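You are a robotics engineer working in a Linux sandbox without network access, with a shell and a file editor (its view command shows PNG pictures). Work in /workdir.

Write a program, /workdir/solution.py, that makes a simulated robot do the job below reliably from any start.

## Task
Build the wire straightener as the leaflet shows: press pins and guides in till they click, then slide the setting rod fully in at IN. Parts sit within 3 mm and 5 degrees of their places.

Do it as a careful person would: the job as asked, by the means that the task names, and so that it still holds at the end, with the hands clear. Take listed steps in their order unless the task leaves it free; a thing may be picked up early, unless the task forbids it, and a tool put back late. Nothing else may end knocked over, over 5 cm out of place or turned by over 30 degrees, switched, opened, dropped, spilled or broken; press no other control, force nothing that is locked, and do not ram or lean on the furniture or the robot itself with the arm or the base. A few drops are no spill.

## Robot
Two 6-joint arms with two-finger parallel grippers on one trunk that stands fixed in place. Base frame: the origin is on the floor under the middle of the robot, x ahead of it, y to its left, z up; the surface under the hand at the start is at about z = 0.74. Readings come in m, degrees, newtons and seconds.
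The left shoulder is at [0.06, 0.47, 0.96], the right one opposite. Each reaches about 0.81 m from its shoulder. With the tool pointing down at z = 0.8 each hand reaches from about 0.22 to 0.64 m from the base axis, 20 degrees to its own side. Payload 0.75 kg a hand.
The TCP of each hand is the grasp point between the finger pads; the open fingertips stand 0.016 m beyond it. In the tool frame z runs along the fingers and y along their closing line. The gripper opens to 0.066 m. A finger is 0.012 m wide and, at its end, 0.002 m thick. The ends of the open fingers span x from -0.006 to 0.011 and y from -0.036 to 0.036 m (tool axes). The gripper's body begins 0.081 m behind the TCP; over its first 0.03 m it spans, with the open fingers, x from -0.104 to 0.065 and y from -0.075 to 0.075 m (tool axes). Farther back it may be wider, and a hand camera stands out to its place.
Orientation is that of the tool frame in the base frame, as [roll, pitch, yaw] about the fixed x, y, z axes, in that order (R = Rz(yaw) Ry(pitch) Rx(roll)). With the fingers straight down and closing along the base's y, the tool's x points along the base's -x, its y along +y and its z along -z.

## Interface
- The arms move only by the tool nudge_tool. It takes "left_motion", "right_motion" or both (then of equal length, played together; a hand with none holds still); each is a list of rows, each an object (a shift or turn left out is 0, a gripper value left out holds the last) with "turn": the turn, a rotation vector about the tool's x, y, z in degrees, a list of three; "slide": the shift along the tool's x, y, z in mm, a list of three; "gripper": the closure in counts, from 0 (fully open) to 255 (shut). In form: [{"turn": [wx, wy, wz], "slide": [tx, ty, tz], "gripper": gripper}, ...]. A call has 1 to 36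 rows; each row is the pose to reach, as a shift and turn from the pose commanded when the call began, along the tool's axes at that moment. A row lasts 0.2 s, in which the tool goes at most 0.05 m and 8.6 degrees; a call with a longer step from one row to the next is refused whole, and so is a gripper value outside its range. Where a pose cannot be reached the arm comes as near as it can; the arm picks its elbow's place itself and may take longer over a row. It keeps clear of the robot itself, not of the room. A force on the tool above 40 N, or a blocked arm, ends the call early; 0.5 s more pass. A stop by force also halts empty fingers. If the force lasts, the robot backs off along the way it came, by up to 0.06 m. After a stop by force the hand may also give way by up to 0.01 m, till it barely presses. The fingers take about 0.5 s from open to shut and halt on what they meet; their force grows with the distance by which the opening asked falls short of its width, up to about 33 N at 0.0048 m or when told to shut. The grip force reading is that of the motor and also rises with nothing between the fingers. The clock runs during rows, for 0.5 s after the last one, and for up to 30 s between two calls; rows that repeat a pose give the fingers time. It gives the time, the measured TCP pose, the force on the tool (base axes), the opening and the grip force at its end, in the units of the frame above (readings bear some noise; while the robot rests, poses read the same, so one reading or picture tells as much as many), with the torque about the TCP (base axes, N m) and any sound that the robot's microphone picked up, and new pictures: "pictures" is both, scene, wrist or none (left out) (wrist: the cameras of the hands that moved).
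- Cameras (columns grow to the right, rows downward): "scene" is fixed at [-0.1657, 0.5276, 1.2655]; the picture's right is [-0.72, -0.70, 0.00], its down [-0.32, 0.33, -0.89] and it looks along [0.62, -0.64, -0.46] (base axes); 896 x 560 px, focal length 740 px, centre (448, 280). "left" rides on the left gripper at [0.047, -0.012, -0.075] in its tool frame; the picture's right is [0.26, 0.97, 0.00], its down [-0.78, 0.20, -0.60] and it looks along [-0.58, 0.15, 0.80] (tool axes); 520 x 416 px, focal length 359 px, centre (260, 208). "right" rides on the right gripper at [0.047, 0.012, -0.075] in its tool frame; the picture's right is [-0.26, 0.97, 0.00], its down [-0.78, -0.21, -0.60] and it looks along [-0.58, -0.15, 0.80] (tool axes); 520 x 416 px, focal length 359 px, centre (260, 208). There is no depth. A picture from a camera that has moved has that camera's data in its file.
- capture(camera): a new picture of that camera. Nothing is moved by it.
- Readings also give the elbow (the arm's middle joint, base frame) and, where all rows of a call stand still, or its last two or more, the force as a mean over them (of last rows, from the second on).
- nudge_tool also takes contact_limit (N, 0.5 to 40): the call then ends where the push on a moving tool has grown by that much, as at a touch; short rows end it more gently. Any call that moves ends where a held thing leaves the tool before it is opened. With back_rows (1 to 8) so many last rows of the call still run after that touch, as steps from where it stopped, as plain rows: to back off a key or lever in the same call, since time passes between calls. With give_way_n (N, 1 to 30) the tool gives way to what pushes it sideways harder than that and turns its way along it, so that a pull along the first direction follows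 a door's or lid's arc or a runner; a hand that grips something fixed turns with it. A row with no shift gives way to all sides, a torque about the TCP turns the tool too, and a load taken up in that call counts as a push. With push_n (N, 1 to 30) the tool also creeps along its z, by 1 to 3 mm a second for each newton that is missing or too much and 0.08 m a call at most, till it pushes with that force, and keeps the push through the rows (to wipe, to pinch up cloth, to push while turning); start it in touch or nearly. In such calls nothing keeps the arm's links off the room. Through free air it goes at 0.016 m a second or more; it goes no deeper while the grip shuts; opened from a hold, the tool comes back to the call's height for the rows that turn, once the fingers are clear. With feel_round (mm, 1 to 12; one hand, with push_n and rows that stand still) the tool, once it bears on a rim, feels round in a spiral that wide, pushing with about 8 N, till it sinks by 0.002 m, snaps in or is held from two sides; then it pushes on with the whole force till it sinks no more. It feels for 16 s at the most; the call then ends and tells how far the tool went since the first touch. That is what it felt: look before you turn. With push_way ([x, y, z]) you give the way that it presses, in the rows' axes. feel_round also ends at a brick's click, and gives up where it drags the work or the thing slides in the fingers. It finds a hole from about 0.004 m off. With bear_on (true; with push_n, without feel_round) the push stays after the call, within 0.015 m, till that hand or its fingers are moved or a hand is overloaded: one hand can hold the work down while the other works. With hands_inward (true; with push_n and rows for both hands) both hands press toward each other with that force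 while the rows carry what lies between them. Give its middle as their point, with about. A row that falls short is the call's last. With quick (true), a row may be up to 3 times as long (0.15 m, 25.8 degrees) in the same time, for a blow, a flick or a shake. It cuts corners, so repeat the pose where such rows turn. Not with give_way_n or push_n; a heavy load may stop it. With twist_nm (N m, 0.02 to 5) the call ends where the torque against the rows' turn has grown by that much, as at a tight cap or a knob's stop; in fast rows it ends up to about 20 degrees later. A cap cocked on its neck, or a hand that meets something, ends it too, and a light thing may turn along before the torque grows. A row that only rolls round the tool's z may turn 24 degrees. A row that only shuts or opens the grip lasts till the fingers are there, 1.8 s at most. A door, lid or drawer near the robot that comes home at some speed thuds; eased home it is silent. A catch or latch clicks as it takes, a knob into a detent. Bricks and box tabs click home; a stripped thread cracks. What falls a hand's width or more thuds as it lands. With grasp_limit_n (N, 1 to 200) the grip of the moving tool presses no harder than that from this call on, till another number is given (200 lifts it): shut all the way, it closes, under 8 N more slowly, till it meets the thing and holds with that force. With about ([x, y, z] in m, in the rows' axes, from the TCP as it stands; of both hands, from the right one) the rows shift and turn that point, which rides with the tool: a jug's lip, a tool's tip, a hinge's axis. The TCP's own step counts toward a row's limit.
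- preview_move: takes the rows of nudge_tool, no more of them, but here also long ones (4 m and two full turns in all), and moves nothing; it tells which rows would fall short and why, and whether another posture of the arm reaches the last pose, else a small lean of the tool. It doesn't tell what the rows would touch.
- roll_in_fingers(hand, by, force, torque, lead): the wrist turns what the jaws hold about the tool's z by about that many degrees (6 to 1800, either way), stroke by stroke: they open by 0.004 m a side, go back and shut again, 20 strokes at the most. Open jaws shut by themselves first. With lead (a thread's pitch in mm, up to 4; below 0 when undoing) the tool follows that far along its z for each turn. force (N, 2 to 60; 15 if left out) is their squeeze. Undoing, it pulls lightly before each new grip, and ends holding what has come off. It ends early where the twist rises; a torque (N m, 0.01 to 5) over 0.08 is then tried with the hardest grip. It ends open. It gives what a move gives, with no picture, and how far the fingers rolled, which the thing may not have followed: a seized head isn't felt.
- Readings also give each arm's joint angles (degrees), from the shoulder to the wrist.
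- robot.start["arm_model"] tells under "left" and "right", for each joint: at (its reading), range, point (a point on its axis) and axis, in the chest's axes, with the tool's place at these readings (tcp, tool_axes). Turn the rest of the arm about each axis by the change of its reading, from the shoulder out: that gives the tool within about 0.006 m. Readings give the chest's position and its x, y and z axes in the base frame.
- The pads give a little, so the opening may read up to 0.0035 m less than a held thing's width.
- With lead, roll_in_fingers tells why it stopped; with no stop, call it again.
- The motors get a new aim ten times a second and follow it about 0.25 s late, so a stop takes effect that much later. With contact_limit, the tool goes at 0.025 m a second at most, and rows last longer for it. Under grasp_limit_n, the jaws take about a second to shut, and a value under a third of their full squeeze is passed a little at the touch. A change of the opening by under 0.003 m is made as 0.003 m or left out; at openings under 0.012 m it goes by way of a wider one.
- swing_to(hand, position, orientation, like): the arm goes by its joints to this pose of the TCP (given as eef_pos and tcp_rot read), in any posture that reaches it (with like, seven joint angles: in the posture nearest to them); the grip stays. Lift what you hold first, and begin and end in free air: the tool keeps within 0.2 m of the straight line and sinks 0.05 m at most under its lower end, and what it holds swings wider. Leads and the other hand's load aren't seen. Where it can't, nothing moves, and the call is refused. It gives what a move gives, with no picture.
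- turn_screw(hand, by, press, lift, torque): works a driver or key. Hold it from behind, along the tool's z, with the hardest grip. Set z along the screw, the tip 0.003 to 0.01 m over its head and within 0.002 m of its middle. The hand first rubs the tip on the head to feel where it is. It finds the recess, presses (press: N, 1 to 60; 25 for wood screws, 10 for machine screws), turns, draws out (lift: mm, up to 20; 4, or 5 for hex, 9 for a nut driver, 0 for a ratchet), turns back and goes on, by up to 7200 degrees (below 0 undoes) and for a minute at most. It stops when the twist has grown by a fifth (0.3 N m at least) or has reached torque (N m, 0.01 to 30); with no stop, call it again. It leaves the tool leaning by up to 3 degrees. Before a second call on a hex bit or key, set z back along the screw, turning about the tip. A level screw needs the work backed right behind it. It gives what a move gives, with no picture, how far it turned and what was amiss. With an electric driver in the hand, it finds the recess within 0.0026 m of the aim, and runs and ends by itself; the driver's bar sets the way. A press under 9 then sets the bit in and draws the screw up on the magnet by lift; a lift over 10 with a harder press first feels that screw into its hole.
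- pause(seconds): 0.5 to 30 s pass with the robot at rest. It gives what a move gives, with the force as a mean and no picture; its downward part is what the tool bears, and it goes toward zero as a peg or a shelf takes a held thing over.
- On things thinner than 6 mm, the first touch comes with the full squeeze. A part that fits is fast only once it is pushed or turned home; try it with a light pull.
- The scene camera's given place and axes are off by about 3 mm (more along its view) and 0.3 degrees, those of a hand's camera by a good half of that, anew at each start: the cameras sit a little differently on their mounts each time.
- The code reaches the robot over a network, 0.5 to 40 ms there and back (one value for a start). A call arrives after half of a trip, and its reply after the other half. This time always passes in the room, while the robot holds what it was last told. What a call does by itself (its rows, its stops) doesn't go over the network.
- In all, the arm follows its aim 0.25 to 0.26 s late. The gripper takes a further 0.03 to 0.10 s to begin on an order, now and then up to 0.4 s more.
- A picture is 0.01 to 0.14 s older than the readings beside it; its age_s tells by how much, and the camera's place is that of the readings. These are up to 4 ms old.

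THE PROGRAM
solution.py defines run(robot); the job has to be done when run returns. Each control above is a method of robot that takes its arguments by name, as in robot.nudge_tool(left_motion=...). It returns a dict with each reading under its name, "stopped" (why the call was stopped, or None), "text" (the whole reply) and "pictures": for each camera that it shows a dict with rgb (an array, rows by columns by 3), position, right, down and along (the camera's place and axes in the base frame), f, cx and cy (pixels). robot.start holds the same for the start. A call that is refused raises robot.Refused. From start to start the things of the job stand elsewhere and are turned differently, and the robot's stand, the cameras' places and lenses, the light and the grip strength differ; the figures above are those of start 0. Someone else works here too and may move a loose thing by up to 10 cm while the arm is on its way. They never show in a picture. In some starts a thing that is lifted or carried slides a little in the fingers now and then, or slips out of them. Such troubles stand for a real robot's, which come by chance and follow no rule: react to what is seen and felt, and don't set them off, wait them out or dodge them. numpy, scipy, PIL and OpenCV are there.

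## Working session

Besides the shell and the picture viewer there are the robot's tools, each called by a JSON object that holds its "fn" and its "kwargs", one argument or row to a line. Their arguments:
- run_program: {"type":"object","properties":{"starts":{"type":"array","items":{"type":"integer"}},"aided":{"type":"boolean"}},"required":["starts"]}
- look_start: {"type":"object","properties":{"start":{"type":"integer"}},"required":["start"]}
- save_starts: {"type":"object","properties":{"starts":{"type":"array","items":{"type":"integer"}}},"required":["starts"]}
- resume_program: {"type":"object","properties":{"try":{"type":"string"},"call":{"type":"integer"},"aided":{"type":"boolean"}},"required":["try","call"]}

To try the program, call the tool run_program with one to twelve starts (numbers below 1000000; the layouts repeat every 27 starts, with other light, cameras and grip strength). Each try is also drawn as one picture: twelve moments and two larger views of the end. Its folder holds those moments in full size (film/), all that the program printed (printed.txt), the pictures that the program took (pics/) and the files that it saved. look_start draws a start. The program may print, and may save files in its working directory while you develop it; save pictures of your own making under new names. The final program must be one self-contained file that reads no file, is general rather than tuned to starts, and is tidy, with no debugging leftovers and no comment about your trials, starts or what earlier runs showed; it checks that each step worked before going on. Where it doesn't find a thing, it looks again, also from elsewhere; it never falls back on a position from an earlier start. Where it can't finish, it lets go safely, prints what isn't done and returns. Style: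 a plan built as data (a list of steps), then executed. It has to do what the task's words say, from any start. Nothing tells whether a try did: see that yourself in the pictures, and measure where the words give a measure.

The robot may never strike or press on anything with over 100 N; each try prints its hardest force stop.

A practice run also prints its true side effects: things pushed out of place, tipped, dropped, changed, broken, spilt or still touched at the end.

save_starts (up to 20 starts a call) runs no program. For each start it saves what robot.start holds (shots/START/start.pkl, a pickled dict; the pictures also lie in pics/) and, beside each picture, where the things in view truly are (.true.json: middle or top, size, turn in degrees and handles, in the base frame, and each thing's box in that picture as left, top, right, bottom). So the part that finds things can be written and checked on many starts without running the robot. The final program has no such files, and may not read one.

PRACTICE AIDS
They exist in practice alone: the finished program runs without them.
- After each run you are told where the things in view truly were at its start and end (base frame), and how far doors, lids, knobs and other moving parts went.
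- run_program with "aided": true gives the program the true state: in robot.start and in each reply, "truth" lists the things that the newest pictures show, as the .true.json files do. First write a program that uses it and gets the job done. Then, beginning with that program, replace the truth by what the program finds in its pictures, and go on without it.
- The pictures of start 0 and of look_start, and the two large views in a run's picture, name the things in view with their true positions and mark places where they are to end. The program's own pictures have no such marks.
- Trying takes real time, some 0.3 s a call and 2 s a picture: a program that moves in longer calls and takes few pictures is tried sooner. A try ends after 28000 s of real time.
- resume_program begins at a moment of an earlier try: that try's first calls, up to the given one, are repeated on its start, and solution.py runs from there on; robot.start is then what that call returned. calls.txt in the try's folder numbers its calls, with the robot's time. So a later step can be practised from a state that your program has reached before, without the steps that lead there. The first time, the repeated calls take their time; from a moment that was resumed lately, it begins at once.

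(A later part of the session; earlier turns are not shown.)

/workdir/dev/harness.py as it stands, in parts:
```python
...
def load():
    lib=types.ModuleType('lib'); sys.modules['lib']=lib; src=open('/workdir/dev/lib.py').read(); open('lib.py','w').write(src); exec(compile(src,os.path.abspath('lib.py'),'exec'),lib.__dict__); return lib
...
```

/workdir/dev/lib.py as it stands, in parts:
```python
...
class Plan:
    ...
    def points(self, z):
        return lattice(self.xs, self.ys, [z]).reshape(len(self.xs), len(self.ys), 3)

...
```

View /workdir/dbg/a.png

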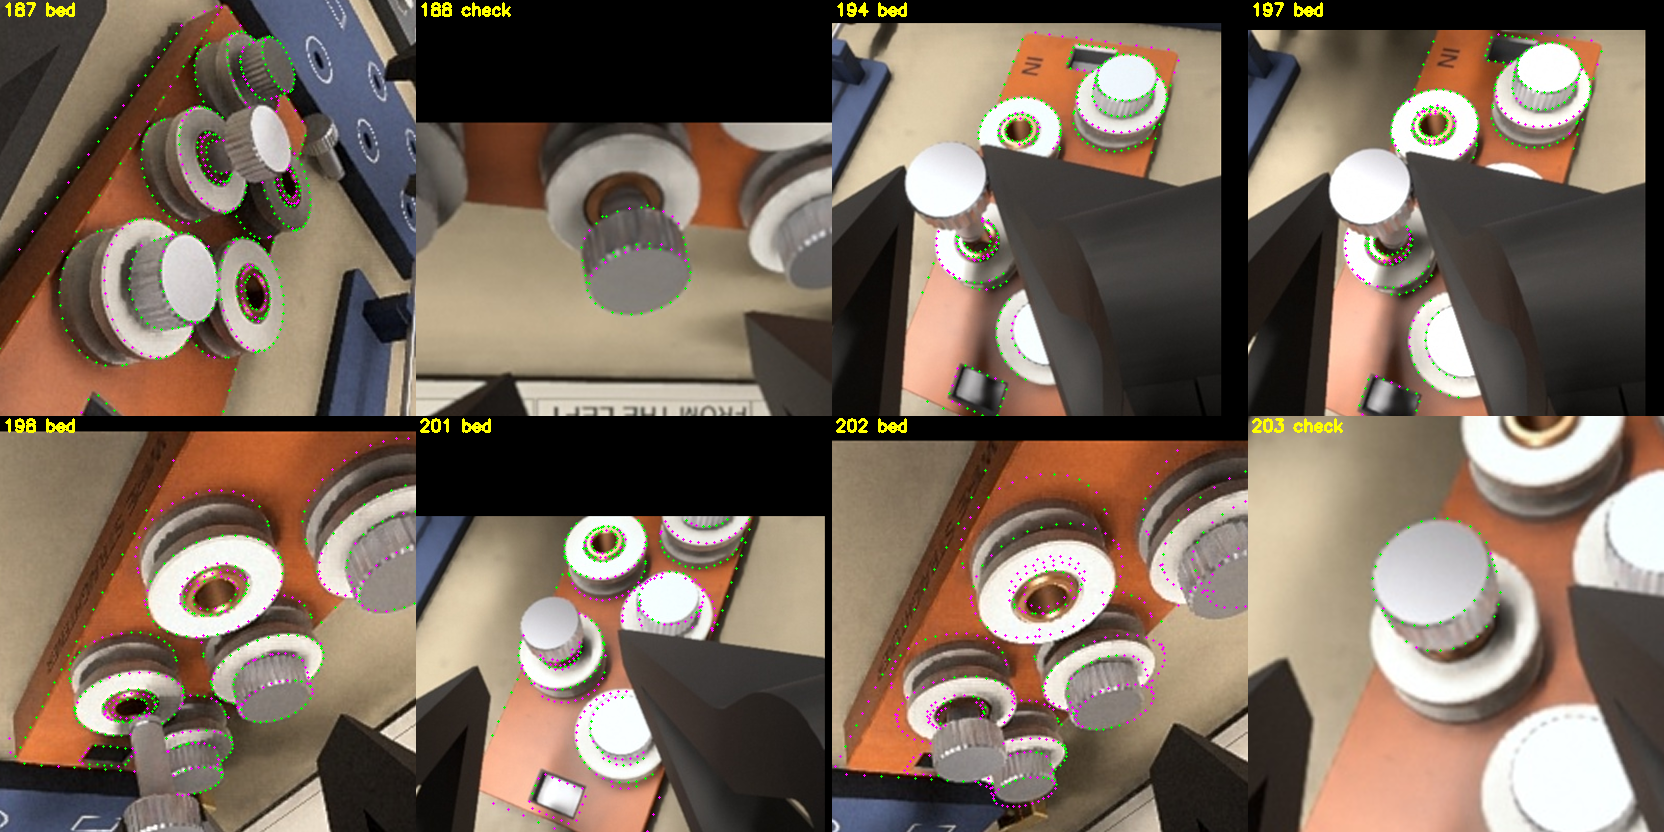

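```bash
cd /workdir/dev; python -c "
import pickle,numpy as np
P=pickle.load(open('../runs/020_start2/points.pkl','rb'))
for k,d in P.items():
    B=[p for n,p in d['things'] if n=='bed'][0]; print(k,'%.1e'%abs(B[:3,:3].T@B[:3,:3]-np.eye(3)).max(),end='; ')
"; cd ..; cat src/f_motion.py
```

```text
25 2.2e-16; 56 2.0e-15; 81 1.6e-14; 122 2.6e-13; 159 2.1e-12; 186 1.6e-11; 216 2.6e-10; 242 2.1e-09; 274 1.7e-08; 307 1.3e-07; 348 2.2e-06; 381 1.7e-05; 402 3.5e-05; 433 2.8e-04; 454 5.5e-04; 488 4.4e-03; 509 8.9e-03; 

# ------------------------------------------------------------------ motion

REST = np.array([0.0, 1.0, 0.35, 0.0, 0.1, 0.0])       # a joint rests this far past its command
DRAG = np.array([0.13, 0.8, 0.35, 0.22, 0.22, 0.25])   # and trails by this much when it moves
STIFFNESS = np.array([1.5, 4.7, 5.0, 0.175, 2.0, 0.18])    # N m per degree
MOST_TRIM = np.maximum(1.5 / STIFFNESS, 0.5)
SHOULDER = np.eye(6)[1]
ROW_SHIFT, ROW_TURN, CALL_ROWS = 48.0, 8.3, 36


def strides(poses):
    """The share of the longest allowed row that each step between poses takes."""
    steps = untwist(invert(poses[:-1]) @ poses[1:])
    return np.maximum(length(steps[:, :3]) / ROW_SHIFT, length(steps[:, 3:]) / ROW_TURN)


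def resampled(path, places):
    """Postures at fractional places along a list of postures."""
    return np.stack([np.interp(places, np.arange(len(path)), column) for column in np.transpose(path)], -1)


def densely(path, count=12):
    return resampled(path, np.linspace(0, len(path) - 1, count * (len(path) - 1) + 1))


class Rig:
    """The robot's controls, driven by joint angles with their sag and friction allowed for."""

    def __init__(self, robot):
        self.robot = robot
        self.arms = [Arm(hand, robot.start) for hand in ("left", "right")]
        self.working = self.arms[0]   # the arm that moved last
        self.clicks = 0               # of parts going home, less those of parts coming out again
        self.note(robot.start)

    def hear(self, reply):
        sounds = " ".join(text for text in reply.get("text", "").splitlines() if text.startswith("heard"))
        self.clicks += sounds.count("snap") - sounds.count("pop")
        return reply

    def note(self, reply):
        self.reply = self.hear(reply)
        for arm in self.arms:
            arm.joints = arm.nominal_joints(read_pose(reply, arm.hand))
            arm.opening = 1000.0 * reply[arm.hand + "_gripper_width"]
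        return reply

    def call(self, control, **arguments):
        try:
            return self.note(control(**arguments))
        except self.robot.Refused as refusal:
            raise Setback(str(refusal)) from refusal

    def swing(self, arm, q):
        """Goes through free air to a posture, which also makes the command known again."""
        pose = arm.nominal(q - REST)
        angles = Rotation.from_matrix(pose[:3, :3]).as_euler("xyz", degrees=True)
        self.call(self.robot.swing_to, hand=arm.hand, position=(place_of(pose) / 1000.0).tolist(),
                  orientation=angles.tolist(), like=np.insert(q - REST, 2, 0.0).tolist())
        arm.command, arm.sure = q - REST, True

    def play(self, arm, commands, opening=None, picture=False):
        """Sends joint commands, one to a row."""
        self.working = arm
        for first in range(0, len(commands), CALL_ROWS):
            chunk = commands[first:first + CALL_ROWS]
            steps = untwist(invert(arm.nominal(arm.command)) @ arm.nominal(chunk))
            rows = [{"slide": step[:3].tolist(), "turn": step[3:].tolist()} for step in steps]
            if opening is not None:
                for row in rows:
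                    row["gripper"] = int(round(255 * np.clip(1 - opening / OPEN, 0, 1)))
            pictures = "wrist" if picture and first + CALL_ROWS >= len(commands) else "none"
            reply = self.call(self.robot.nudge_tool, pictures=pictures, **{arm.hand + "_motion": rows})
            if reply["stopped"] or "out of reach" in reply["text"]:
                arm.command, arm.sure = arm.joints.copy(), False
                raise Setback(reply["stopped"] or "the %s arm fell short" % arm.hand)
            arm.command = chunk[-1].copy()
        return reply

    def steer(self, arm, commands, pace=1.0, rests=0, **options):
        """Plays a way of joint commands, starting and ending gently."""
        if np.isnan(commands).any():
            raise Setback("out of reach")
        way = densely(np.vstack([arm.command, commands]), 8)
        along = np.concatenate([[0], np.cumsum(strides(arm.nominal(way)) + 1e-6)])
        count = int(np.ceil(along[-1] / (0.95 * pace) + 0.8))
        speeds = np.minimum(1.0, 0.6 * np.minimum(np.arange(count) + 1, count - np.arange(count)))
        places = np.interp(np.cumsum(speeds) / speeds.sum() * along[-1], along, np.arange(len(way)))
        return self.play(arm, resampled(way, np.append(places, [len(way)] * rests)), **options)

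    def follow(self, arm, path, trim=0.0, **options):
        """Moves along a list of postures."""
        way = densely(np.vstack([arm.joints, path]), 4)
        direction = np.clip(np.diff(way, axis=0) * 4 / 0.3, -1, 1)
        return self.steer(arm, way[1:] - REST + DRAG * direction + trim, **options)

    def glide(self, arm, pose, pace=0.3, **options):
        """Moves the tool along a straight line."""
        start = arm.tool()
        path = arm.joints_for(start @ twist(np.linspace(0.25, 1, 4)[:, None] * untwist(invert(start) @ pose)))
        return self.follow(arm, path, pace=pace, **options)

    def track(self, arm, poses, trim=0.0):
        """Glides from pose to pose, making up on each leg for what the last one missed; gives that trim."""
        for pose in poses:
            self.glide(arm, pose, 0.15, trim=trim)
            trim = np.clip(trim + 0.6 * (arm.joints_for(pose) - arm.joints), -MOST_TRIM, MOST_TRIM)
            log('    track', (invert(pose) @ arm.tool() @ shift(3, 0, 10))[:3, 3] - [3, 0, 10], trim, self.reply[arm.hand + '_ft_force'])  #DBG
        return trim

    def creep(self, arm, change):
        """Turns joints by small angles, first taking up the play that their friction leaves."""
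        lag, edge = arm.joints - arm.command - REST, -DRAG * np.sign(change)
        step = np.where(lag * edge > 0, change, change + lag - 0.7 * edge)
        self.steer(arm, arm.command + np.where(change == 0, 0.0, step))

    def settle(self, arm, pose, point, tolerance, rounds=4):
        """Corrects till a point of the tool is within a tolerance of its goal; gives the miss in tool axes."""
        for left in range(rounds, -1, -1):
            miss = carry(invert(pose), arm.point(point)[None])[0] - point
            log('    settle', miss)  #DBG
            if not left or (abs(miss) < tolerance).all() or length(miss) > 9.0:
                return miss
            change = arm.joints_for(pose) - arm.joints
            self.creep(arm, change * (abs(change) * np.maximum(length(arm.speeds(point).T), 0.5) > 0.4))

    def hover(self, arm, pose, point):
        """Goes to the posture for a pose, with the shoulder holding a point of the tool a little above it."""
        q = arm.joints_for(pose)
        q[1] += 10.0 / arm.speeds(point)[Z, 1]
        self.follow(arm, q[None], pace=0.15)

    def aim(self, arm, pose, point, tolerance):
        """Brings a hovering point of the tool onto the arc along which the shoulder lowers it to its goal."""
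        for _ in range(12):
            speeds = arm.speeds(point)
            arc = speeds[:, 1] / speeds[Z, 1]
            miss = carry(pose, point[None])[0] - arm.point(point)
            level, aside = (speeds - np.outer(arc, speeds[Z]))[:2], (miss - arc * miss[Z])[:2]
            change = (arm.joints_for(pose) - arm.joints) * (1 - SHOULDER)
            log('    aim', aside, '%.1f %.1f' % (miss[Z], abs(change).max()))  #DBG
            if miss[Z] > -1.8:
                change = SHOULDER * (5.0 + miss[Z]) / speeds[Z, 1]
            elif length(aside) > 2.5 or abs(change).max() > 1.8:
                change[1] = max(0.0, 4.0 + miss[Z] - speeds[Z] @ change) / speeds[Z, 1]
            elif length(aside) > tolerance:
                effort, change = np.array([3, 0, 3, 1, 1]), np.zeros(6)
                pair = min(([3, 4], [0, 4], [2, 3], [0, 2]),
                           key=lambda pair: length(np.linalg.lstsq(level[:, pair], aside)[0] * effort[pair]))
                change[pair] = np.linalg.lstsq(level[:, pair], aside)[0]
            else:
                return
            self.creep(arm, change * (abs(change) * np.maximum(length(speeds.T), 1.0) > 0.25))

    def sink(self, arm, point, height):
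        """Lowers a point of the tool by the shoulder alone, till it is down to a height or bears lightly."""
        command = arm.joints - REST
        command[1] = max(command[1], arm.command[1])
        for _ in range(18):
            self.play(arm, command + np.outer([0.11, 0.22], SHOULDER))
            command = arm.command
            log('    sink %.1f lag %.2f' % (arm.point(point)[Z] - height, command[1] + REST[1] - DRAG[1] - arm.joints[1]))  #DBG
            if arm.point(point)[Z] < height or command[1] + REST[1] - DRAG[1] - arm.joints[1] > 0.2:
                break

    def push(self, arm, pose, point, force):
        """Presses down with a point of the tool, which is held up at about the given pose."""
        q, lower = arm.joints_for(moved(pose, np.outer([0, -8], UP)))
        torques = -force * arm.speeds(point)[Z] * np.degrees(0.001)
        self.steer(arm, q - REST + torques / STIFFNESS + 0.8 * DRAG * np.clip((lower - q) / 0.4, -1, 1), pace=0.2)

    def bear_down(self, arm, pose, point, depth, forces):
        """Takes a point of the tool straight down from a pose, harder as it stalls; gives how far it sank.

        Ends at the depth, at a click, or where the point slides off to one side.
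        """
        start, clicks, forces = carry(pose, point[None])[0], self.clicks, list(forces)
        gone = arm.point(point) - start
        while forces and 0.5 - gone[Z] < depth and length(gone[:2]) < 6.0 and self.clicks == clicks:
            self.push(arm, moved(pose, max(gone[Z] - 3.0, -depth) * UP), point, forces[0])
            before, gone = gone, arm.point(point) - start
            log('    bear', forces[0], gone, self.reply[arm.hand + '_ft_force'])  #DBG
            if before[Z] - gone[Z] < 0.8:
                forces.pop(0)
        return -gone[Z]

    def relax(self, arm):
        """Takes the strain out of the joints, so that the hand stays put when it lets go."""
        self.steer(arm, arm.joints - REST + 0.3 * DRAG * SHOULDER)

    def grip(self, arm, opening):
        """Opens or shuts the fingers and waits for them."""
        if abs(arm.opening - opening) > 1.5:
            self.play(arm, arm.command[None], opening)

    def capture(self, camera):
        return self.hear(self.robot.capture(camera=camera))

    def hand_view(self, arm, reply=None):
        """The picture of a hand's camera, from a reply or taken anew."""
        reply = reply or self.capture(arm.hand)
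        return self.framed(View(reply["pictures"][arm.hand], arm.camera(), arm))

    def scene_view(self, pose, reply=None):
        reply = reply or self.capture("scene")
        return self.framed(View(reply["pictures"]["scene"], pose))

    def framed(self, view):
        for arm in self.arms:
            solids = arm.solids()
            view.blockers += solids[:4] if arm is view.arm else solids
        return view
```

```bash
cd /workdir; cat src/i_grips.py
```

```text
# ------------------------------------------------------------------ seats and grips

@dataclass(eq=False)
class Seat:
    """A place in the bed, which its part enters against the place's z."""
    model: Model
    pose: np.ndarray
    depth: float          # from where the part first meets the seat
    way: tuple            # distances from home at which the hand holds the part; at the first it lets go
    leeway: float         # up to which distance from home a part counts as being there
    under: object = None  # the seat that has to be filled before

    @property
    def clicks(self):
        return self.model in (PIN, GUIDE)

    @property
    def lift(self):
        return 20.0 + self.depth * self.pose[Z, Z]

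    def stance(self, pose):
        """A part's distance from home, its miss at the seat's mouth and its tilt, from its pose in the bed."""
        local = invert(self.pose) @ pose
        mouth = self.model.shape.points[:, Z].min() + self.depth
        crossing = place_of(local) + local[:3, Z] * (mouth - local[Z, 3]) / local[Z, Z]
        return local[Z, 3], length(crossing[:2]), angle_between(local[:3, Z], UP)


BUSHES = [Seat(BUSH, shift(x, y, 6.0), 4.0, (0.0,), 2.2) for x, y in HOLES]
ROLLERS = [Seat(ROLLER, bush.pose @ shift(z=1.5), 16.0, (2.0,), 2.8, bush) for bush in BUSHES]
PINS = [Seat(PIN, roller.under.pose, 30.0, (9.0,), 1.8, roller) for roller in ROLLERS]
GUIDES = [Seat(GUIDE, shift(x, 0.0, 3.0), 10.0, (3.5,), 1.2) for x in SLOTS]
WIRE_PATH = Seat(ROD, shift(-100.0, 0.0, 7.5) @ turn(Y, -90), 178.0, (0.0, 70.0, 140.0, 212.0), 2.0)


@dataclass
class Grips:
    """Poses of the tool in a part's frame, and the turns that leave the part looking the same."""
    poses: np.ndarray
    widths: np.ndarray
    worth: np.ndarray
    seating: np.ndarray   # what a grip is worth for setting the part into the bed
    symmetries: np.ndarray


# Where a part may sit on the pads (tool x and z), and what that is worth.
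PAD_PLACES = np.array([(3, 10, 0), (3, 12, -0.6), (3, 13.5, -1.0), (-0.5, 12, -2.5), (6.5, 12, -2.5)])
PAD = np.array([3.0, 0.0, 10.0])
FINGERTIP = lattice((-2.0, 8.5), (-2.0, 2.0), (16.0,))
MAKESHIFT = -1.5   # grips worth less serve only where no better one does
AWKWARD = 2.0      # with no better grip at a seat, the bed is moved
NO = -np.inf
LIFT = 30.0


def pinches(width, frame=np.eye(4), tilts=range(-180, 180, 15), worth=0.0, best=None):
    """Grips that close along the frame's y; with a best tilt they serve for seating too."""
    tilt, place = combinations(tilts, range(len(PAD_PLACES)))
    x, z, firmness = PAD_PLACES[place].T
    seating = np.full(len(tilt), NO) if best is None else worth + firmness - abs(tilt - best) / 25.0
    return [frame @ turn(Y, 180 - tilt) @ shift(-x, 0.0, -z), np.full(len(tilt), width), worth + firmness, seating]


def from_above(width, lowest, frame=np.eye(4), worth=0.0):
    """Grips for seating, which keep the fingertips at a height in the part's frame."""
    poses, *rest = pinches(width, frame, range(-55, 61, 5), worth, 0.0)
    return [shift(z=lowest - carry(poses, FINGERTIP)[..., Z].min(-1)) @ poses, *rest]


def grips(spin, flips, *families):
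    spins, flip = combinations(np.arange(0, 360, spin), flips)
    return Grips(*map(np.concatenate, zip(*families)), turn(X, flip) @ turn(Z, spins))


ACROSS = (-120, -105, -90, -75, 75, 90, 105, 120)
ENDWISE = turn(X, 90)
GRIPS = {
    BUSH: grips(10, (0, 180), from_above(16, -2.5), from_above(16, 2.0, worth=-2),
                pinches(16, tilts=ACROSS), pinches(20, ENDWISE, [0])),
    ROLLER: grips(10, (0, 180), from_above(34, -6.5), pinches(34, tilts=ACROSS),
                  pinches(34, shift(z=5), range(-45, 46, 15), -2), pinches(15, ENDWISE @ shift(z=9), [0])),
    PIN: grips(10, (0,), from_above(21.6, 10.5), pinches(21.6, shift(z=15), ACROSS),
               pinches(10, shift(z=-3), ACROSS + (-135, 135)), pinches(40, ENDWISE, [0]),
               pinches(10, shift(z=15) @ ENDWISE @ shift(z=11.5), [0], -2)),
    GUIDE: grips(180, (0,), pinches(26.4, ENDWISE), *[
        family for width, frame in ((17.6, turn(Z, 0)), (12, turn(Z, 90))) for family in (
            from_above(width, 1.0, frame), from_above(width, 5.0, frame, -2), pinches(width, frame),
            pinches(width, frame @ shift(z=7), worth=-2), pinches(width, frame @ shift(z=-7), worth=-2))]),
    ROD: grips(10, (0,), pinches(13, shift(z=3), range(-75, -34, 5), best=-65.0),
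               pinches(13, tilts=range(-135, 136, 15)))}
SKEWS = shift(*PAD) @ twist(np.pad(lattice((0, -18, 18), [0], (0, -18, 18)), ((0, 0), (3, 0)))) @ shift(*-PAD)


def levelled(model, pose):
    """A round part's pose, spun so that its y is level."""
    if model is GUIDE:
        return pose
    axis = pose[:3, Z]
    return shift(*place_of(pose)) @ turn(Z, heading(axis)) @ turn(Y, angle_between(axis, UP))


def ease(arm, tools, lift):
    """How easily the arm takes each tool pose and lifts from it; NO where it cannot."""
    worth = np.where(tools[..., Z, Z] < -0.45, 3.0, NO)
    for rise in (0.0, lift):
        open_ = worth > NO
        q = arm.joints_for(moved(tools[open_], rise * UP))
        liking = np.minimum(arm.leeway(q) / 4, 3.0 - abs(q[:, 3]) / 40)   # the forearm's roll is soft
        worth[open_] = np.where(arm.can_take(q, 1.5), np.minimum(worth[open_], liking), NO)
    return worth


@dataclass
class Move:
    """One hand takes a part to a pose."""
    worth: float
    arm: Arm
    thing: Thing
    approach: np.ndarray   # the tool in the part's frame as the fingers shut
    held: np.ndarray       # the part in the tool's frame after that
    width: float
    stop: np.ndarray       # where the part is put down on its way; None if it goes into the bed


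# ------------------------------------------------------------------ planning

class Planner:
    """Chooses parts, hands and grips."""

    def __init__(self, arms, scene):
        self.arms, self.scene = arms, scene
        self.least = MAKESHIFT
        self.shunned = []   # arms with tool poses that led to a setback

    def rate(self, arm, tools, widths, obstacles, lift=LIFT):
        """Ease of each tool pose plus the room that the hand has there; NO where it does not fit."""
        worth = ease(arm, tools, lift)
        widths = np.broadcast_to(widths, worth.shape)
        for width in np.unique(widths):
            for rise, extra, least, weight in ((1.5, 4, 1.5, 0.8), (1.5, 12, NO, 0.4), (15, 4, 1.5, 0.2)):
                chosen = (worth > NO) & (widths == width)
                gaps = arm.gaps(moved(tools[chosen], rise * UP), width + extra, obstacles, 5.0)
                worth[chosen] += np.where(gaps > least, weight * np.clip(gaps, 0, 5), NO)
        for pose in (pose for owner, pose in self.shunned if owner is arm):
            worth -= 4.0 * ((length(place_of(tools) - place_of(pose)) < 25)
                            & ((tools[..., :3, :3] * pose[:3, :3]).sum((-1, -2)) > 2.73))
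        return worth

    def along(self, arm, way, local, widths, lift):
        """The worth of tool poses in a part's frame all along a way: its poses, each with the things to ignore."""
        worth = np.full(local.shape[:-2], np.inf)
        widths = np.broadcast_to(widths, worth.shape)
        for pose, *without in way:
            open_ = worth > NO
            worth[open_] = np.minimum(worth[open_], self.rate(
                arm, pose @ local[open_], widths[open_], self.scene.near(place_of(pose), 200.0, *without), lift))
        return worth

    def options(self, arm, model, way, chosen=True, lift=LIFT, skew=np.eye(4), extra=0.0):
        """Each grip's worth on a part that goes a way, and the tool's pose in the part's frame."""
        table = GRIPS[model]
        local = table.symmetries @ table.poses[:, None] @ skew
        chosen = chosen & (table.worth > self.least)
        worth = np.full(local.shape[:2], NO)
        worth[chosen] = self.along(arm, way, local[chosen], table.widths[chosen, None] + extra, lift)
        return worth.max(1), local[np.arange(len(local)), worth.argmax(1)]

    def picks(self, thing):
        """For each arm, the options on a loose part; a guide also squares itself in fingers that come askew."""
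        clearance = self.scene.clearance(thing)
        thing.pose = moved(levelled(thing.model, thing.pose), -clearance * (abs(clearance) < 2.5) * UP)
        way = [(thing.pose, thing)]
        picks = {arm: self.options(arm, thing.model, way) for arm in self.arms}
        if thing.model is GUIDE and self.least == NO:
            for (arm, (worth, local)), skew in product(picks.items(), SKEWS[1:]):
                other, askew = self.options(arm, GUIDE, way, skew=skew, extra=4.0)
                better = other - 4.0 > worth
                worth[better], local[better] = other[better] - 4.0, askew[better]
        return picks

    def way_into(self, seat):
        return [(self.scene.bed.pose @ seat.pose @ shift(z=left),) for left in seat.way]

    def seatings(self, seat):
        """For each arm, each grip's worth at a seat."""
        table, way = GRIPS[seat.model], self.way_into(seat)
        blocked = seat.model.shape.gaps(way[0][0] @ shift(z=np.arange(0, max(seat.way[-1], seat.depth) + 8, 8)),
                                        self.scene.solids(*self.scene.work())).min() < (4.0 if seat.model is ROD else 0.5)
        return {arm: table.seating + self.options(arm, seat.model, way, (table.seating > NO) & (not blocked), seat.lift)[0]
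                for arm in self.arms}

    def direct(self, thing, picks, seatings, stop=None):
        moves, table = [], GRIPS[thing.model]
        for arm, (worth, local) in picks.items():
            best = np.argmax(worth + seatings[arm])
            moves.append(Move(worth[best] + seatings[arm][best], arm, thing, local[best],
                              invert(table.poses[best]), table.widths[best], stop))
        return max(moves, key=lambda move: move.worth)

    def delivery(self, arm, part, width, way, lift=LIFT):
        """The best turn of a part in hand, of those that leave it the same, for going a way; None if none does."""
        turns = GRIPS[part.model].symmetries
        worth = self.along(arm, way, turns @ invert(part.pose), width, lift)
        return turns[worth.argmax()] if worth.max() > NO else None

    def free_spots(self, *without):
        """Level places with room around them, and how much."""
        scene = self.scene
        spots = scene.middle + lattice(np.arange(-200, 201, 10), np.arange(-300, 301, 10), [0])
        spots[:, Z] = scene.ground(spots)
        room = np.where(scene.ours(spots, 45.0) & np.isin(spots[:, Z], (BENCH, TRAY_TOP))
                        & (scene.ground(spots[:, None] + square(24, 24)) == spots[:, Z:]).all(1), 60.0, 0.0)
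        for solid in scene.solids(*without):
            higher = solid.corners[:, Z].max() > spots[:, Z] + 1
            room[higher] = np.minimum(room[higher], solid.distance(spots[higher] + 10 * UP))
        for socket in carry(scene.trays[1].pose, np.pad(PIN_SOCKETS, ((0, 0), (0, 1)))):
            room[length(spots - socket) < 30] = 0.0
        chosen = []
        for k in np.argsort(-room)[:np.count_nonzero(room > 26)]:
            if (length(spots[chosen] - spots[k]) > 35).all():
                chosen.append(k)
        return spots[chosen], room[chosen]

    def stops(self, model, spots, *without):
        """For each steady way to lie: that pose, level poses at the spots to carry it, and their spots."""
        for height, tilt, roll, period in model.rests:
            if tilt != 180 and (model is not PIN or tilt):
                spot, yaw = combinations(np.arange(len(spots)), np.arange(0, period, 20))
                places = shift(*spots[spot].T) @ turn(Z, yaw)
                rest = shift(z=height) @ turn(Y, tilt) @ turn(Z, roll)
                fits = model.shape.gaps(moved(places @ rest, 3.0 * UP), self.scene.solids(*without), 2.0) > 1.0
                yield rest, places[fits], spot[fits]

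    def prospects(self, model, rest, stops, worths):
        """For each stop, roughly the best that some arm makes of it with the grips it may use."""
        table = GRIPS[model]
        floor = [box((-500, 500), (-500, 500), (-50, 0))]
        best = np.full(len(stops), NO)
        for arm, worth in worths.items():
            kinds, spins = combinations(np.flatnonzero(worth > NO), np.arange(len(table.symmetries)))
            tools = rest @ table.symmetries[spins] @ table.poses[kinds]
            fine = tools[:, Z, Z] < -0.45
            for width in np.unique(table.widths[kinds]):
                chosen = fine & (table.widths[kinds] == width)
                fine[chosen] = arm.gaps(tools[chosen], width + 8, floor, 1.0) > 0.3
            ranked = np.flatnonzero(fine)[np.argsort(-worth[kinds[fine]])]
            ranked = ranked[::1 + len(ranked) * len(stops) // 30000]
            if ranked.size:
                ways = ease(arm, stops[:, None] @ tools[ranked], LIFT) + worth[kinds[ranked]]
                best = np.maximum(best, ways.max(1))
        return best

    def by_way_of_stop(self, thing, picks, seatings=None):
        """The move to a place on the bench, from where the part can be seated if that is asked for."""
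        model, table = thing.model, GRIPS[thing.model]
        spots, room = self.free_spots(thing)
        firsts = {arm: worth + table.worth for arm, (worth, _) in picks.items()}
        stops = []
        for rest, places, spot in self.stops(model, spots, thing):
            worth = self.prospects(model, rest, places, firsts) + room[spot] / 15
            worth -= length(spots[spot] - thing.place) / 200 + 5.0 * (model in (BUSH, ROLLER)) * (rest[Z, Z] < 0.5)
            if seatings is not None:
                fine = worth > NO
                worth[fine] += self.prospects(model, rest, places[fine], seatings)
            for k in np.unique(spot[worth > NO]):
                best = np.argmax(np.where(spot == k, worth, NO))
                stops.append((worth[best], places[best] @ rest))
        moves = []
        for rough, stop in sorted(stops, key=lambda pair: -pair[0])[:12]:
            there = {arm: self.options(arm, model, [(stop, thing)], (firsts[arm] > NO) | (
                seatings is not None and seatings[arm] > NO)) for arm in self.arms}
            move = self.direct(thing, picks, {arm: table.worth + there[arm][0] for arm in self.arms}, stop)
            onward = 0.0 if seatings is None else self.direct(thing, there, seatings).worth
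            move.worth = (move.worth + onward + rough) / 3
            moves += [move] if move.worth > NO else []
            if len(moves) == 3:
                break
        return max(moves, key=lambda move: move.worth, default=None)

    def toward(self, seat):
        """Moves that take a part to a seat: straight there, by one stop, by two."""
        seatings, table = self.seatings(seat), GRIPS[seat.model]
        if max(worth.max() for worth in seatings.values()) == NO:
            return
        picks = {thing: self.picks(thing) for thing in self.scene.loose if thing.model is seat.model}
        move = max((self.direct(thing, picks[thing], seatings) for thing in picks), key=lambda move: move.worth)
        yield move if move.worth > NO else None
        firsts = {thing: max(worth.max() for worth, _ in picks[thing].values()) for thing in picks}
        things = [thing for thing in sorted(picks, key=firsts.get, reverse=True) if firsts[thing] > NO]
        for thing in things:
            yield self.by_way_of_stop(thing, picks[thing], seatings)
        steep = np.where(table.seating > table.worth - 1.85, table.worth, NO)
        for thing in things if self.least == NO else ():
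            yield self.by_way_of_stop(thing, picks[thing], dict.fromkeys(self.arms, steep))

    def plan(self, seat):
        """The next move toward filling a seat, if need be one that takes another part out of the way."""
        wanted = np.array([thing.place for thing in self.scene.loose if thing.model is seat.model])
        if not len(wanted):
            raise Missing(self.scene.bed.place)
        strays = [thing for thing in self.scene.loose if self.scene.ground(thing.place[None])[0] == BED_TOP]
        for self.least in (MAKESHIFT, NO):
            moves = chain((self.by_way_of_stop(stray, self.picks(stray)) for stray in strays), self.toward(seat))
            move = next(filter(None, moves), None)
            if move:
                return move
        for other in self.scene.loose:
            if other.model not in (seat.model, ROD) and length(wanted - other.place).min() < 70:
                move = self.by_way_of_stop(other, self.picks(other))
                if move:
                    return move
        raise Setback("no grip takes a %s to its seat" % seat.model.name)

    def clearing(self):
        """A move for a part by the bed that no grip could take once the bed has filled up, or None."""
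        scene, self.least = self.scene, NO
        for thing in scene.loose:
            if thing.model is not ROD and scene.bed.solids[0].distance(thing.place) < 90:
                picks, fitted = self.picks(thing), scene.fitted
                scene.fitted = {seat: Thing(seat.model, scene.bed.pose @ seat.pose) for seat in BUSHES
                                + ROLLERS * (thing.model is not BUSH) + PINS * (thing.model in (PIN, GUIDE))}
                hemmed = max(worth.max() for worth, _ in self.picks(thing).values()) == NO
                move = self.by_way_of_stop(thing, picks) if hemmed else None
                scene.fitted = fitted
                if move:
                    return move
        return None

    def any_stop(self, arm, part, width):
        """The nearest pose on the bench in which the hand can leave the part that it holds."""
        spots, _ = self.free_spots()
        as_held = shift(*-place_of(arm.tool() @ part.pose)) @ arm.tool() @ part.pose
        as_held = moved(as_held, -carry(as_held, part.model.shape.points)[:, Z].min() * UP)
        spots = spots[np.argsort(length(spots - arm.point(PAD)))]
        lying, turns = [places @ rest for rest, places, _ in self.stops(part.model, spots)], GRIPS[part.model].symmetries
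        for drop, stops in product((0.0, 3.0, 6.0), lying + [moved(as_held, spots)]):
            stops = moved(stops, drop * UP)
            for stop in stops[(ease(arm, stops[:, None] @ turns @ invert(part.pose), LIFT) > 1.0).any(-1)][:40]:
                if self.delivery(arm, part, width, [(stop,)]) is not None:
                    return stop
        raise Setback("there is no place to put the %s down" % part.model.name)

    def regrip(self, thing, way):
        """The best grip on a part that stands in the bed, for taking it along a way."""
        table, self.least = GRIPS[thing.model], NO
        picks = {arm: self.options(arm, thing.model, way, table.seating > NO, 20.0) for arm in self.arms}
        return self.direct(thing, picks, dict.fromkeys(self.arms, table.seating))

    def presser(self, thing):
        """The arm, the tool's pose and its point with which the shut fingertips best press on a part."""
        tilt, lean, spin = combinations(np.arange(0, 61, 10), np.arange(0, 360, 20), np.arange(0, 360, 20))
        tools = turn(Z, lean) @ turn(Y, 180 - tilt) @ turn(Z, spin)
        heights = carry(tools, FINGERTIP)[..., Z]
        low = np.exp(heights.min(-1, keepdims=True) - heights)
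        tips = low @ FINGERTIP / low.sum(-1, keepdims=True)
        tools = shift(*thing.place + thing.model.shape.points[:, Z].max() * UP) @ tools @ shift(*-tips.T)
        obstacles = self.scene.near(thing.place, 200.0, thing)
        worth = np.array([self.rate(arm, tools, 0.0, obstacles) - tilt / 8
                          - np.nan_to_num(abs(arm.joints_for(tools) - arm.joints).max(-1)) / 100 for arm in self.arms])
        if worth.max() == NO:
            raise Setback("the %s cannot be pressed" % thing.model.name)
        hand, best = np.unravel_index(worth.argmax(), worth.shape)
        return self.arms[hand], tools[best], tips[best]

    def awkward(self, seat):
        """Whether the bed stands so that a seat is hard to get at."""
        self.least = MAKESHIFT
        return max(worth.max() for worth in self.seatings(seat).values()) < AWKWARD

    def handy_pose(self):
        """A pose for the bed across the robot's front, in the open between the trays."""
        scene = self.scene
        spots = scene.middle + lattice(np.arange(10, 80, 5), np.arange(-30, 31, 5), [12])
        room = np.min([solid.distance(spots) for thing in scene.trays + [scene.stand, scene.leaflet]
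                       for solid in thing.solids], 0)
        x, y, _ = spots[np.argmax(np.minimum(room, 104) + 0.05 * room - 0.1 * spots[:, X])]
        return flat_pose(x, y, BED_TOP, 90 if 20 < heading(scene.bed.pose[:3, X]) < 160 else -90)

    def haul(self):
        """A grip on an end pin and the bed's poses for a stretch toward the handy pose; None if there is none."""
        scene, goal = self.scene, self.handy_pose()
        motion = untwist(invert(scene.bed.pose) @ goal)
        pins = {scene.fitted[seat]: seat for seat in (PINS[0], PINS[-1])}
        ways = {pin: length(place_of(goal @ seat.pose) - pin.place) for pin, seat in pins.items()}
        for pin in sorted(pins, key=ways.get, reverse=True):
            beds = scene.bed.pose @ twist(np.outer(np.linspace(0.2, 1, 5), motion) * min(1.0, 50.0 / ways[pin]))
            move = self.regrip(pin, [(pin.pose, pin), (beds[-1] @ invert(scene.bed.pose) @ pin.pose, *scene.work())])
            if ways[pin] > 12.0 and move.worth > NO:
                return move, beds
        return None
```

```bash
cd /workdir; cat src/k_eyes.py; cat src/b_arm.py | sed -n 1,182p
```

```text
# ------------------------------------------------------------------ looking about

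SURVEY = ((-110, 250), (10, 270), (130, 240), (140, 110), (130, -10),
          (20, 60), (10, 170), (-110, 120), (-110, -10), (30, -80))   # ahead of and aside from the middle


class Explorer:
    """Moves the arms through free air, and makes and mends the map."""

    def __init__(self, robot):
        self.rig = Rig(robot)
        self.arms = self.rig.arms
        self.scene = self.calibration = None
        self.tints = {}
        self.unmapped = []   # room to keep out of while there is no map
        self.camera = given_camera(robot.start["pictures"]["scene"])
        self.first_views = ([self.rig.scene_view(self.camera, robot.start)]
                            + [self.look(arm, robot.start) for arm in self.arms])

    def other(self, arm):
        return self.arms[arm is self.arms[0]]

    def obstacles(self, arm):
        return (self.scene.solids() if self.scene else self.unmapped) + self.other(arm).solids()

    def travel(self, arm, goal, load=None, **options):
        """Goes to a posture by a free way."""
        if np.isnan(goal).any():
            raise Setback("out of reach")
        if not arm.sure:
            q, c = arm.joints, arm.command  #DBG
            with suppress(Setback):
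                self.rig.swing(arm, arm.joints)
            log('    RESYNC lag', 10 * (q - c), 'moved', 10 * (arm.joints - q))  #DBG
        path = route(arm, goal, self.obstacles(arm), load)
        if path is None:
            raise Setback("no free way for the %s arm" % arm.hand)
        return self.rig.follow(arm, path, **options)

    def travel_to_best(self, arm, postures, worth, obstacles, **options):
        """Goes to the best of some postures that has a free way; gives the reply, or None if none has."""
        for goal in postures[np.argsort(-worth)[:10]]:
            if route(arm, goal, obstacles) is not None:
                return self.travel(arm, goal, **options)
        return None

    def park(self, arm):
        if not parked(arm):
            self.travel(arm, PARKED)

    def look(self, arm, reply=None):
        view = self.rig.hand_view(arm, reply)
        view.tint = self.tints.get(arm, view.tint)
        return view

    def view_from(self, arm, goal, load=None):
        return self.look(arm, self.travel(arm, goal, load, picture=True, rests=1))

    def pictures_of(self, place, count):
        """Slanting pictures of a place on the bench from several sides, by the nearer hand."""
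        arm = min(self.arms, key=lambda arm: length(arm.shoulder - place))
        self.park(self.other(arm))
        self.rig.grip(arm, OPEN)
        target, obstacles, views = place * [1, 1, 0] + (BED_TOP + 10.0) * UP, self.obstacles(arm), []
        q = viewpoints(arm, target, 230.0, obstacles, (45, 60))
        for _ in range(count):
            apart = [angle_between(place_of(arm.camera(q)) - target, view.eye - target) for view in views]
            worth = np.min(apart + [np.full(len(q), 60.0)], 0) - abs(q - arm.joints).max(1) / 6.0
            reply = self.travel_to_best(arm, q, worth, obstacles, picture=True, rests=1)
            views += [self.look(arm, reply)] if reply else []
        return views

    def post(self, arm, points, postures, liking):
        """Brings a hand's camera to watch points at which the other hand works in the given postures.

        `liking` rates the directions from which to look, from 0 to 1.
        """
        worker, middle = self.other(arm), points.mean(0)
        busy = [solid for q in postures for solid in worker.solids(q)]
        obstacles = self.obstacles(arm) + busy
        self.rig.grip(arm, OPEN)
        q = np.vstack([viewpoints(arm, middle, distance, obstacles, (25, 40, 55, 75))
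                       for distance in (180.0, 230.0, 290.0)])
        room = np.min([solid.distance(arm.forearm(q)).min(-1) - 30.0 for solid in busy], 0)
        room = np.minimum(room, arm.gaps(arm.tool(q), OPEN, busy, 45.0))
        q, room = q[room > 25.0], room[room > 25.0]
        eyes = place_of(arm.camera(q))
        screens = worker.solids(postures[0]) + self.scene.near(middle, 200.0)
        shown = np.mean([~np.any([solid.hides(point, eyes) for solid in screens], 0) for point in points], 0)
        across = liking(unit(eyes - middle))
        worth = across * np.sqrt(shown) - length(eyes - middle) / 600 + room / 200 - abs(q - arm.joints).max(1) / 1000
        if len(q): k = worth.argmax(); log('  post across %.2f shown %.2f at %.0f room %.0f of %d' % (across[k], shown[k], length(eyes[k] - middle), room[k], len(q)))  #DBG
        self.travel_to_best(arm, q, worth, obstacles)

    def side_view(self, worker):
        """A picture by the hand that is posted to watch the other, else by the scene camera."""
        witness = self.other(worker)
        return self.rig.scene_view(self.calibration.scene_pose()) if parked(witness) else self.look(witness)

    def tour(self, middle):
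        """Pictures of the whole bench from both hands, in postures unlike each other."""
        views = []
        for arm in self.arms:
            self.park(self.other(arm))
            self.rig.grip(arm, OPEN)
            for ahead, aside in SURVEY:
                obstacles = self.obstacles(arm)
                q = viewpoints(arm, middle + [ahead, -arm.sign * aside, 10.0], 260.0, obstacles)
                unlike = [length(q[:, 3:] - view.joints[3:]) for view in views if view.arm is arm]
                worth = (np.min(unlike + [np.full(len(q), 70.0)], 0) / 60.0
                         - 2.0 * arm.camera(q)[:, Z, Z] - abs(q - arm.joints).max(1) / 120.0)
                reply = self.travel_to_best(arm, q, worth, obstacles, picture=True, rests=1)
                views += [self.look(arm, reply)] if reply else []
            self.park(arm)
        return views

    def survey(self):
        """Calibrates on the trays and maps the bench."""
        views = list(self.first_views)
        for aside in (0.0, -25.0, 15.0):
            for arm in self.arms:
                self.rig.swing(arm, PARKED + [aside, 0, 0, 0, 0, 0])
            views.append(self.rig.scene_view(self.camera))
            trays = find_trays([view for view in views if view.arm is None])
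            if trays is not None:
                break
        else:
            raise Setback("the kit trays are not to be seen")
        x, y, _ = middle = np.append(trays[:, :2].mean(0), BENCH)
        self.unmapped = [box((0, 1200), (-1200, 1200), (600, BENCH + 80)),
                         box((x + 190, 1200), (-1200, 1200), (BENCH, 1050)),
                         box((x - 110, 1200), (-1200, y - 330), (BENCH, BENCH + 150))]
        views += self.tour(middle)
        self.calibration = Calibration(self.arms, self.camera, trays)
        used = [view for view in views if self.calibration.add(view)]
        if self.calibration.polish(views) > 0.4 or min(
                sum(view.arm is arm for view in used) for arm in self.arms) < 4:
            raise Setback("the cameras could not be calibrated")
        self.scene = self.map_bench(views)

    def map_bench(self, views):
        scene = Scene(self.calibration.tray_poses())
        bare = scene.middle + lattice(np.arange(-160, 170, 12), np.arange(-110, 111, 12), [0])
        for camera in {view.arm for view in views}:
            hues = np.vstack([sample(view.hues, view.project(bare[view.shows(bare)]) / 2)
                              for view in views if view.arm is camera])
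            tint = np.median(hues, 0)
            for _ in range(3):
                tint = np.median(hues[(abs(hues - tint) < [0.15, 0.04]).all(-1)], 0)
            self.tints[camera] = tint
        for view in views:
            view.forget()
            view.tint = self.tints[view.arm]
        scene.station = scene.find_furniture(STATION, views, (-190, 305, 0), 55, np.arange(-3, 3.1, 1))
        scene.leaflet = scene.find_furniture(LEAFLET, views, (200, 0, 0), 110, np.arange(-9, 9.1, 1.5))
        scene.bed = scene.find_block(BED, views, BED_TOP)
        scene.stand = scene.find_block(STAND, views, BENCH)
        if None in (scene.station, scene.leaflet, scene.bed, scene.stand):
            raise Setback("the bench, the leaflet, the bed or the rod's stand is not to be seen")
        scene.find_rod(views)
        Search(scene, views, scene.middle, 400.0).run()
        return scene

# ------------------------------------------------------------------ the arms

OPEN = 66.0
JOINT_RANGE = np.array([[-60, 110], [-60, 68], [24, 150], [-125, 125], [14, 118], [-170, 170]])
ERROR_SPREAD = np.array([0.6, 0.8, 0.8, 2.5, 2.5, 2.5,       # joint zeros
                         5.0, 5.0, 5.0, 0.5, 0.5, 0.5,       # the arm's foot
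                         1.6, 1.6, 1.6, 0.25, 0.25, 0.25])   # the camera's mount
BENCH_MIDDLE = shift(480.0, 0.0, BENCH)

# Sections of a finger from its tip back: z, lowest and highest x, inner and outer y.
FINGER = np.array([[16, -2, 8.5, 0, 2.5], [0, -7, 11.5, 0.5, 9], [-35, -22, 19, 2.5, 25],
                   [-50, -31, 28, 3, 29], [-76, -31, 28, 3, 29]])


def finger_piece(side, zs):
    """A stretch of one finger of the shut hand."""
    x0, x1, y0, y1 = (np.interp(np.negative(zs), -FINGER[:, 0], FINGER[:, k]) for k in range(1, 5))
    points = np.array([np.stack([x, side * y, zs], -1)
                       for x, y in ((x0, y0), (x1, y0), (x0, y1), (x1, y1), ((x0 + x1) / 2, y1))])
    return Shape(points.reshape(-1, 3), [Solid(points[:4, [0, len(zs) // 2, -1]].reshape(-1, 3))])


FINGERS = {side: [finger_piece(side, zs) for zs in ((16, 12, 8, 4, 0, -6, -13), (-13, -22, -35, -50, -62, -76))]
           for side in (1, -1)}


def read_pose(reply, hand):
    pose = shift(*(1000.0 * np.array(reply[hand + "_eef_pos"])))
    pose[:3, :3] = Rotation.from_euler("xyz", reply[hand + "_tcp_rot"], degrees=True).as_matrix()
    return pose


def given_camera(picture):
    pose = shift(*(1000.0 * np.array(picture["position"])))
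    axes = np.stack([picture["right"], picture["down"], picture["along"]], -1)
    pose[:3, :3] = Rotation.from_matrix(axes).as_matrix()
    return pose


def lattice(xs, ys, zs):
    return np.stack(combinations(xs, ys, zs), -1).astype(float)


class Arm:
    """Kinematics and shape of one arm, with the errors that calibration finds."""

    def __init__(self, hand, start):
        self.hand = hand
        self.sign = 1 if hand == "right" else -1
        model = start["arm_model"][hand]
        points = 1000.0 * np.array(model["point"])
        self.shoulder = points[1] + 1000.0 * np.array(start["chest position"])
        upper = points[3] - points[1]
        self.upper = length(upper)
        self.crook = angle_between(upper, UP) - model["at"][1]
        self.fore = length(points[5] - points[3])
        self.reach = length(1000.0 * np.array(model["tcp"]) - points[5])
        self.mount = invert(read_pose(start, hand)) @ given_camera(start["pictures"][hand])
        self.errors = np.zeros(18)
        near, far = sorted([-2 * self.sign, 30 * self.sign])
        self.body = [box((-35, 26), (-76, 76), (-112, -74)),
                     Solid([[x, y, z] for y in (near, far) for x, z in
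                            ((20, -82), (20, -90), (51, -71), (65, -84), (50, -98))]),
                     Solid([[x, y, z] for y in (-25, 25) for x, z in
                            ((-35, -105), (-35, -130), (-94, -87), (-110, -116), (-70, -137))]),
                     box((-42, 25), (-25, 25), (-200, -112))]
        self.body_shape = Shape(np.vstack([lattice((-35, 26), np.linspace(-76, 76, 9), (-74, -112)),
                                           lattice((-94, -65), (-25, -8, 8, 25), (-87,)),
                                           lattice((51,), np.linspace(near, far, 3), (-71,)),
                                           *[solid.corners for solid in self.body[1:3]]]), self.body[:3])
        self.joints = np.zeros(6)
        self.command = np.zeros(6)
        self.sure = False   # whether the command is known, and not just guessed
        self.opening = OPEN

    def frames(self, q):
        """Frames of the upper arm, the forearm and the tool for joint angles."""
        waist = shift(*self.shoulder) @ turn(Z, self.sign * q[..., 0])
        upper = waist @ turn(Y, q[..., 1] + self.crook)
        fore = upper @ shift(z=self.upper) @ turn(Y, q[..., 2] - self.crook)
        wrist = fore @ shift(z=self.fore) @ turn(Z, self.sign * q[..., 3]) @ turn(Y, q[..., 4])
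        return upper, fore, wrist @ turn(Z, self.sign * q[..., 5]) @ shift(z=self.reach)

    def nominal(self, q):
        """The tool pose that the robot reads at these joint angles."""
        return self.frames(q)[2]

    def nominal_joints(self, pose):
        """Joint angles for poses as the robot reads them; NaN where out of reach."""
        wrist = place_of(pose) - self.reach * pose[..., :3, Z] - self.shoulder
        cosine = ((wrist ** 2).sum(-1) - self.upper ** 2 - self.fore ** 2) / (2 * self.upper * self.fore)
        bend = np.arccos(np.where(abs(cosine) <= 1, cosine, np.nan))
        lean = np.degrees(np.arctan2(length(wrist[..., :2]), wrist[..., 2])
                          - np.arctan2(self.fore * np.sin(bend), self.upper + self.fore * cosine))
        bend = np.degrees(bend)
        rest = invert(turn(Z, heading(wrist)) @ turn(Y, lean + bend)) @ pose
        return np.stack([self.sign * heading(wrist), lean - self.crook, bend + self.crook,
                         self.sign * heading(rest[..., :3, Z]),
                         np.degrees(np.arccos(np.clip(rest[..., 2, 2], -1, 1))),
                         self.sign * np.degrees(np.arctan2(rest[..., 2, 1], -rest[..., 2, 0]))], -1)

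    @staticmethod
    def foot(errors):
        return BENCH_MIDDLE @ twist(errors[..., 6:12]) @ invert(BENCH_MIDDLE)

    def tool(self, q=None, errors=None):
        """Where the tool truly is at these readings."""
        q = self.joints if q is None else q
        errors = self.errors if errors is None else errors
        return self.foot(errors) @ self.nominal(q + errors[..., :6])

    def camera(self, q=None, errors=None):
        errors = self.errors if errors is None else errors
        return self.tool(q, errors) @ self.lens(errors)

    def lens(self, errors=None):
        """The camera's pose in the tool frame."""
        return self.mount @ twist((self.errors if errors is None else errors)[..., 12:])

    def joints_for(self, pose):
        """Readings at which the tool truly has these poses."""
        return self.nominal_joints(invert(self.foot(self.errors)) @ pose) - self.errors[:6]

    @staticmethod
    def leeway(q):
        """Degrees left to the nearest end of the working range; negative beyond it."""
        room = np.minimum(q - JOINT_RANGE[:, 0], JOINT_RANGE[:, 1] - q).min(-1)
        return np.nan_to_num(room, nan=-99.0)

    def jacobian(self, q):  #DBG
        """Tool motion (mm and degrees, base axes) per degree of each joint."""  #DBG
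        poses = self.tool(q + 0.01 * np.vstack([np.zeros(6), np.eye(6)]))  #DBG
        turns = untwist(poses[1:] @ invert(poses[0]))[:, 3:]  #DBG
        return np.hstack([place_of(poses[1:]) - place_of(poses[0]), turns]).T / 0.01  #DBG
  #DBG
    def point(self, point):
        """Where a point of the tool frame is now."""
        return carry(self.tool(), point[None])[0]

    def speeds(self, point):
        """How far each joint moves a point of the tool frame per degree."""
        places = carry(self.tool(self.joints + 0.01 * np.vstack([np.zeros(6), np.eye(6)])), point[None])[:, 0]
        return (places[1:] - places[0]).T / 0.01

    def fingers(self, opening):
        """The fingers as solids in the tool frame."""
        return [solid.at(shift(y=side * opening / 2))
                for side, pieces in FINGERS.items() for piece in pieces for solid in piece.solids]

    def gaps(self, poses, opening, obstacles, enough=20.0):
        """The least gap between the hand and the obstacles at each tool pose."""
        gaps = enough
        for side, pieces in FINGERS.items():
            for piece in pieces:
                gaps = piece.gaps(poses @ shift(y=side * opening / 2), obstacles, gaps)
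        return self.body_shape.gaps(poses, obstacles, gaps + 4.0) - 4.0

    def can_take(self, q, leeway=0.0):
        """Which postures lie within the joints' ranges and keep the hand off the forearm."""
        fine = self.leeway(q) >= leeway
        _, fore, tool = self.frames(q[fine])
        corners = carry(invert(fore) @ tool, self.body[2].corners)
        fine[fine] = ((length(corners[..., :2]) > 50) | (corners[..., Z] > self.fore + 20)).all(-1)
        return fine

    def forearm(self, q):
        """Points on the axes of the forearm and the wrist."""
        _, fore, tool = self.frames(q + self.errors[:6])
        return np.concatenate([carry(fore, np.outer([0.4, 0.7, 1.0], self.fore * UP)), carry(tool, -140.0 * UP[None])], -2)

    def solids(self, q=None):
        """The whole arm as solids in the base frame."""
        q = self.joints if q is None else q
        upper, fore, _ = self.frames(q + self.errors[:6])
        tool = self.tool(q)
        return ([solid.at(tool) for solid in self.fingers(self.opening) + self.body]
                + [LINK.at(upper), LINK.at(fore)])


LINK = box((-45, 45), (-45, 45), (-30, 335))
```

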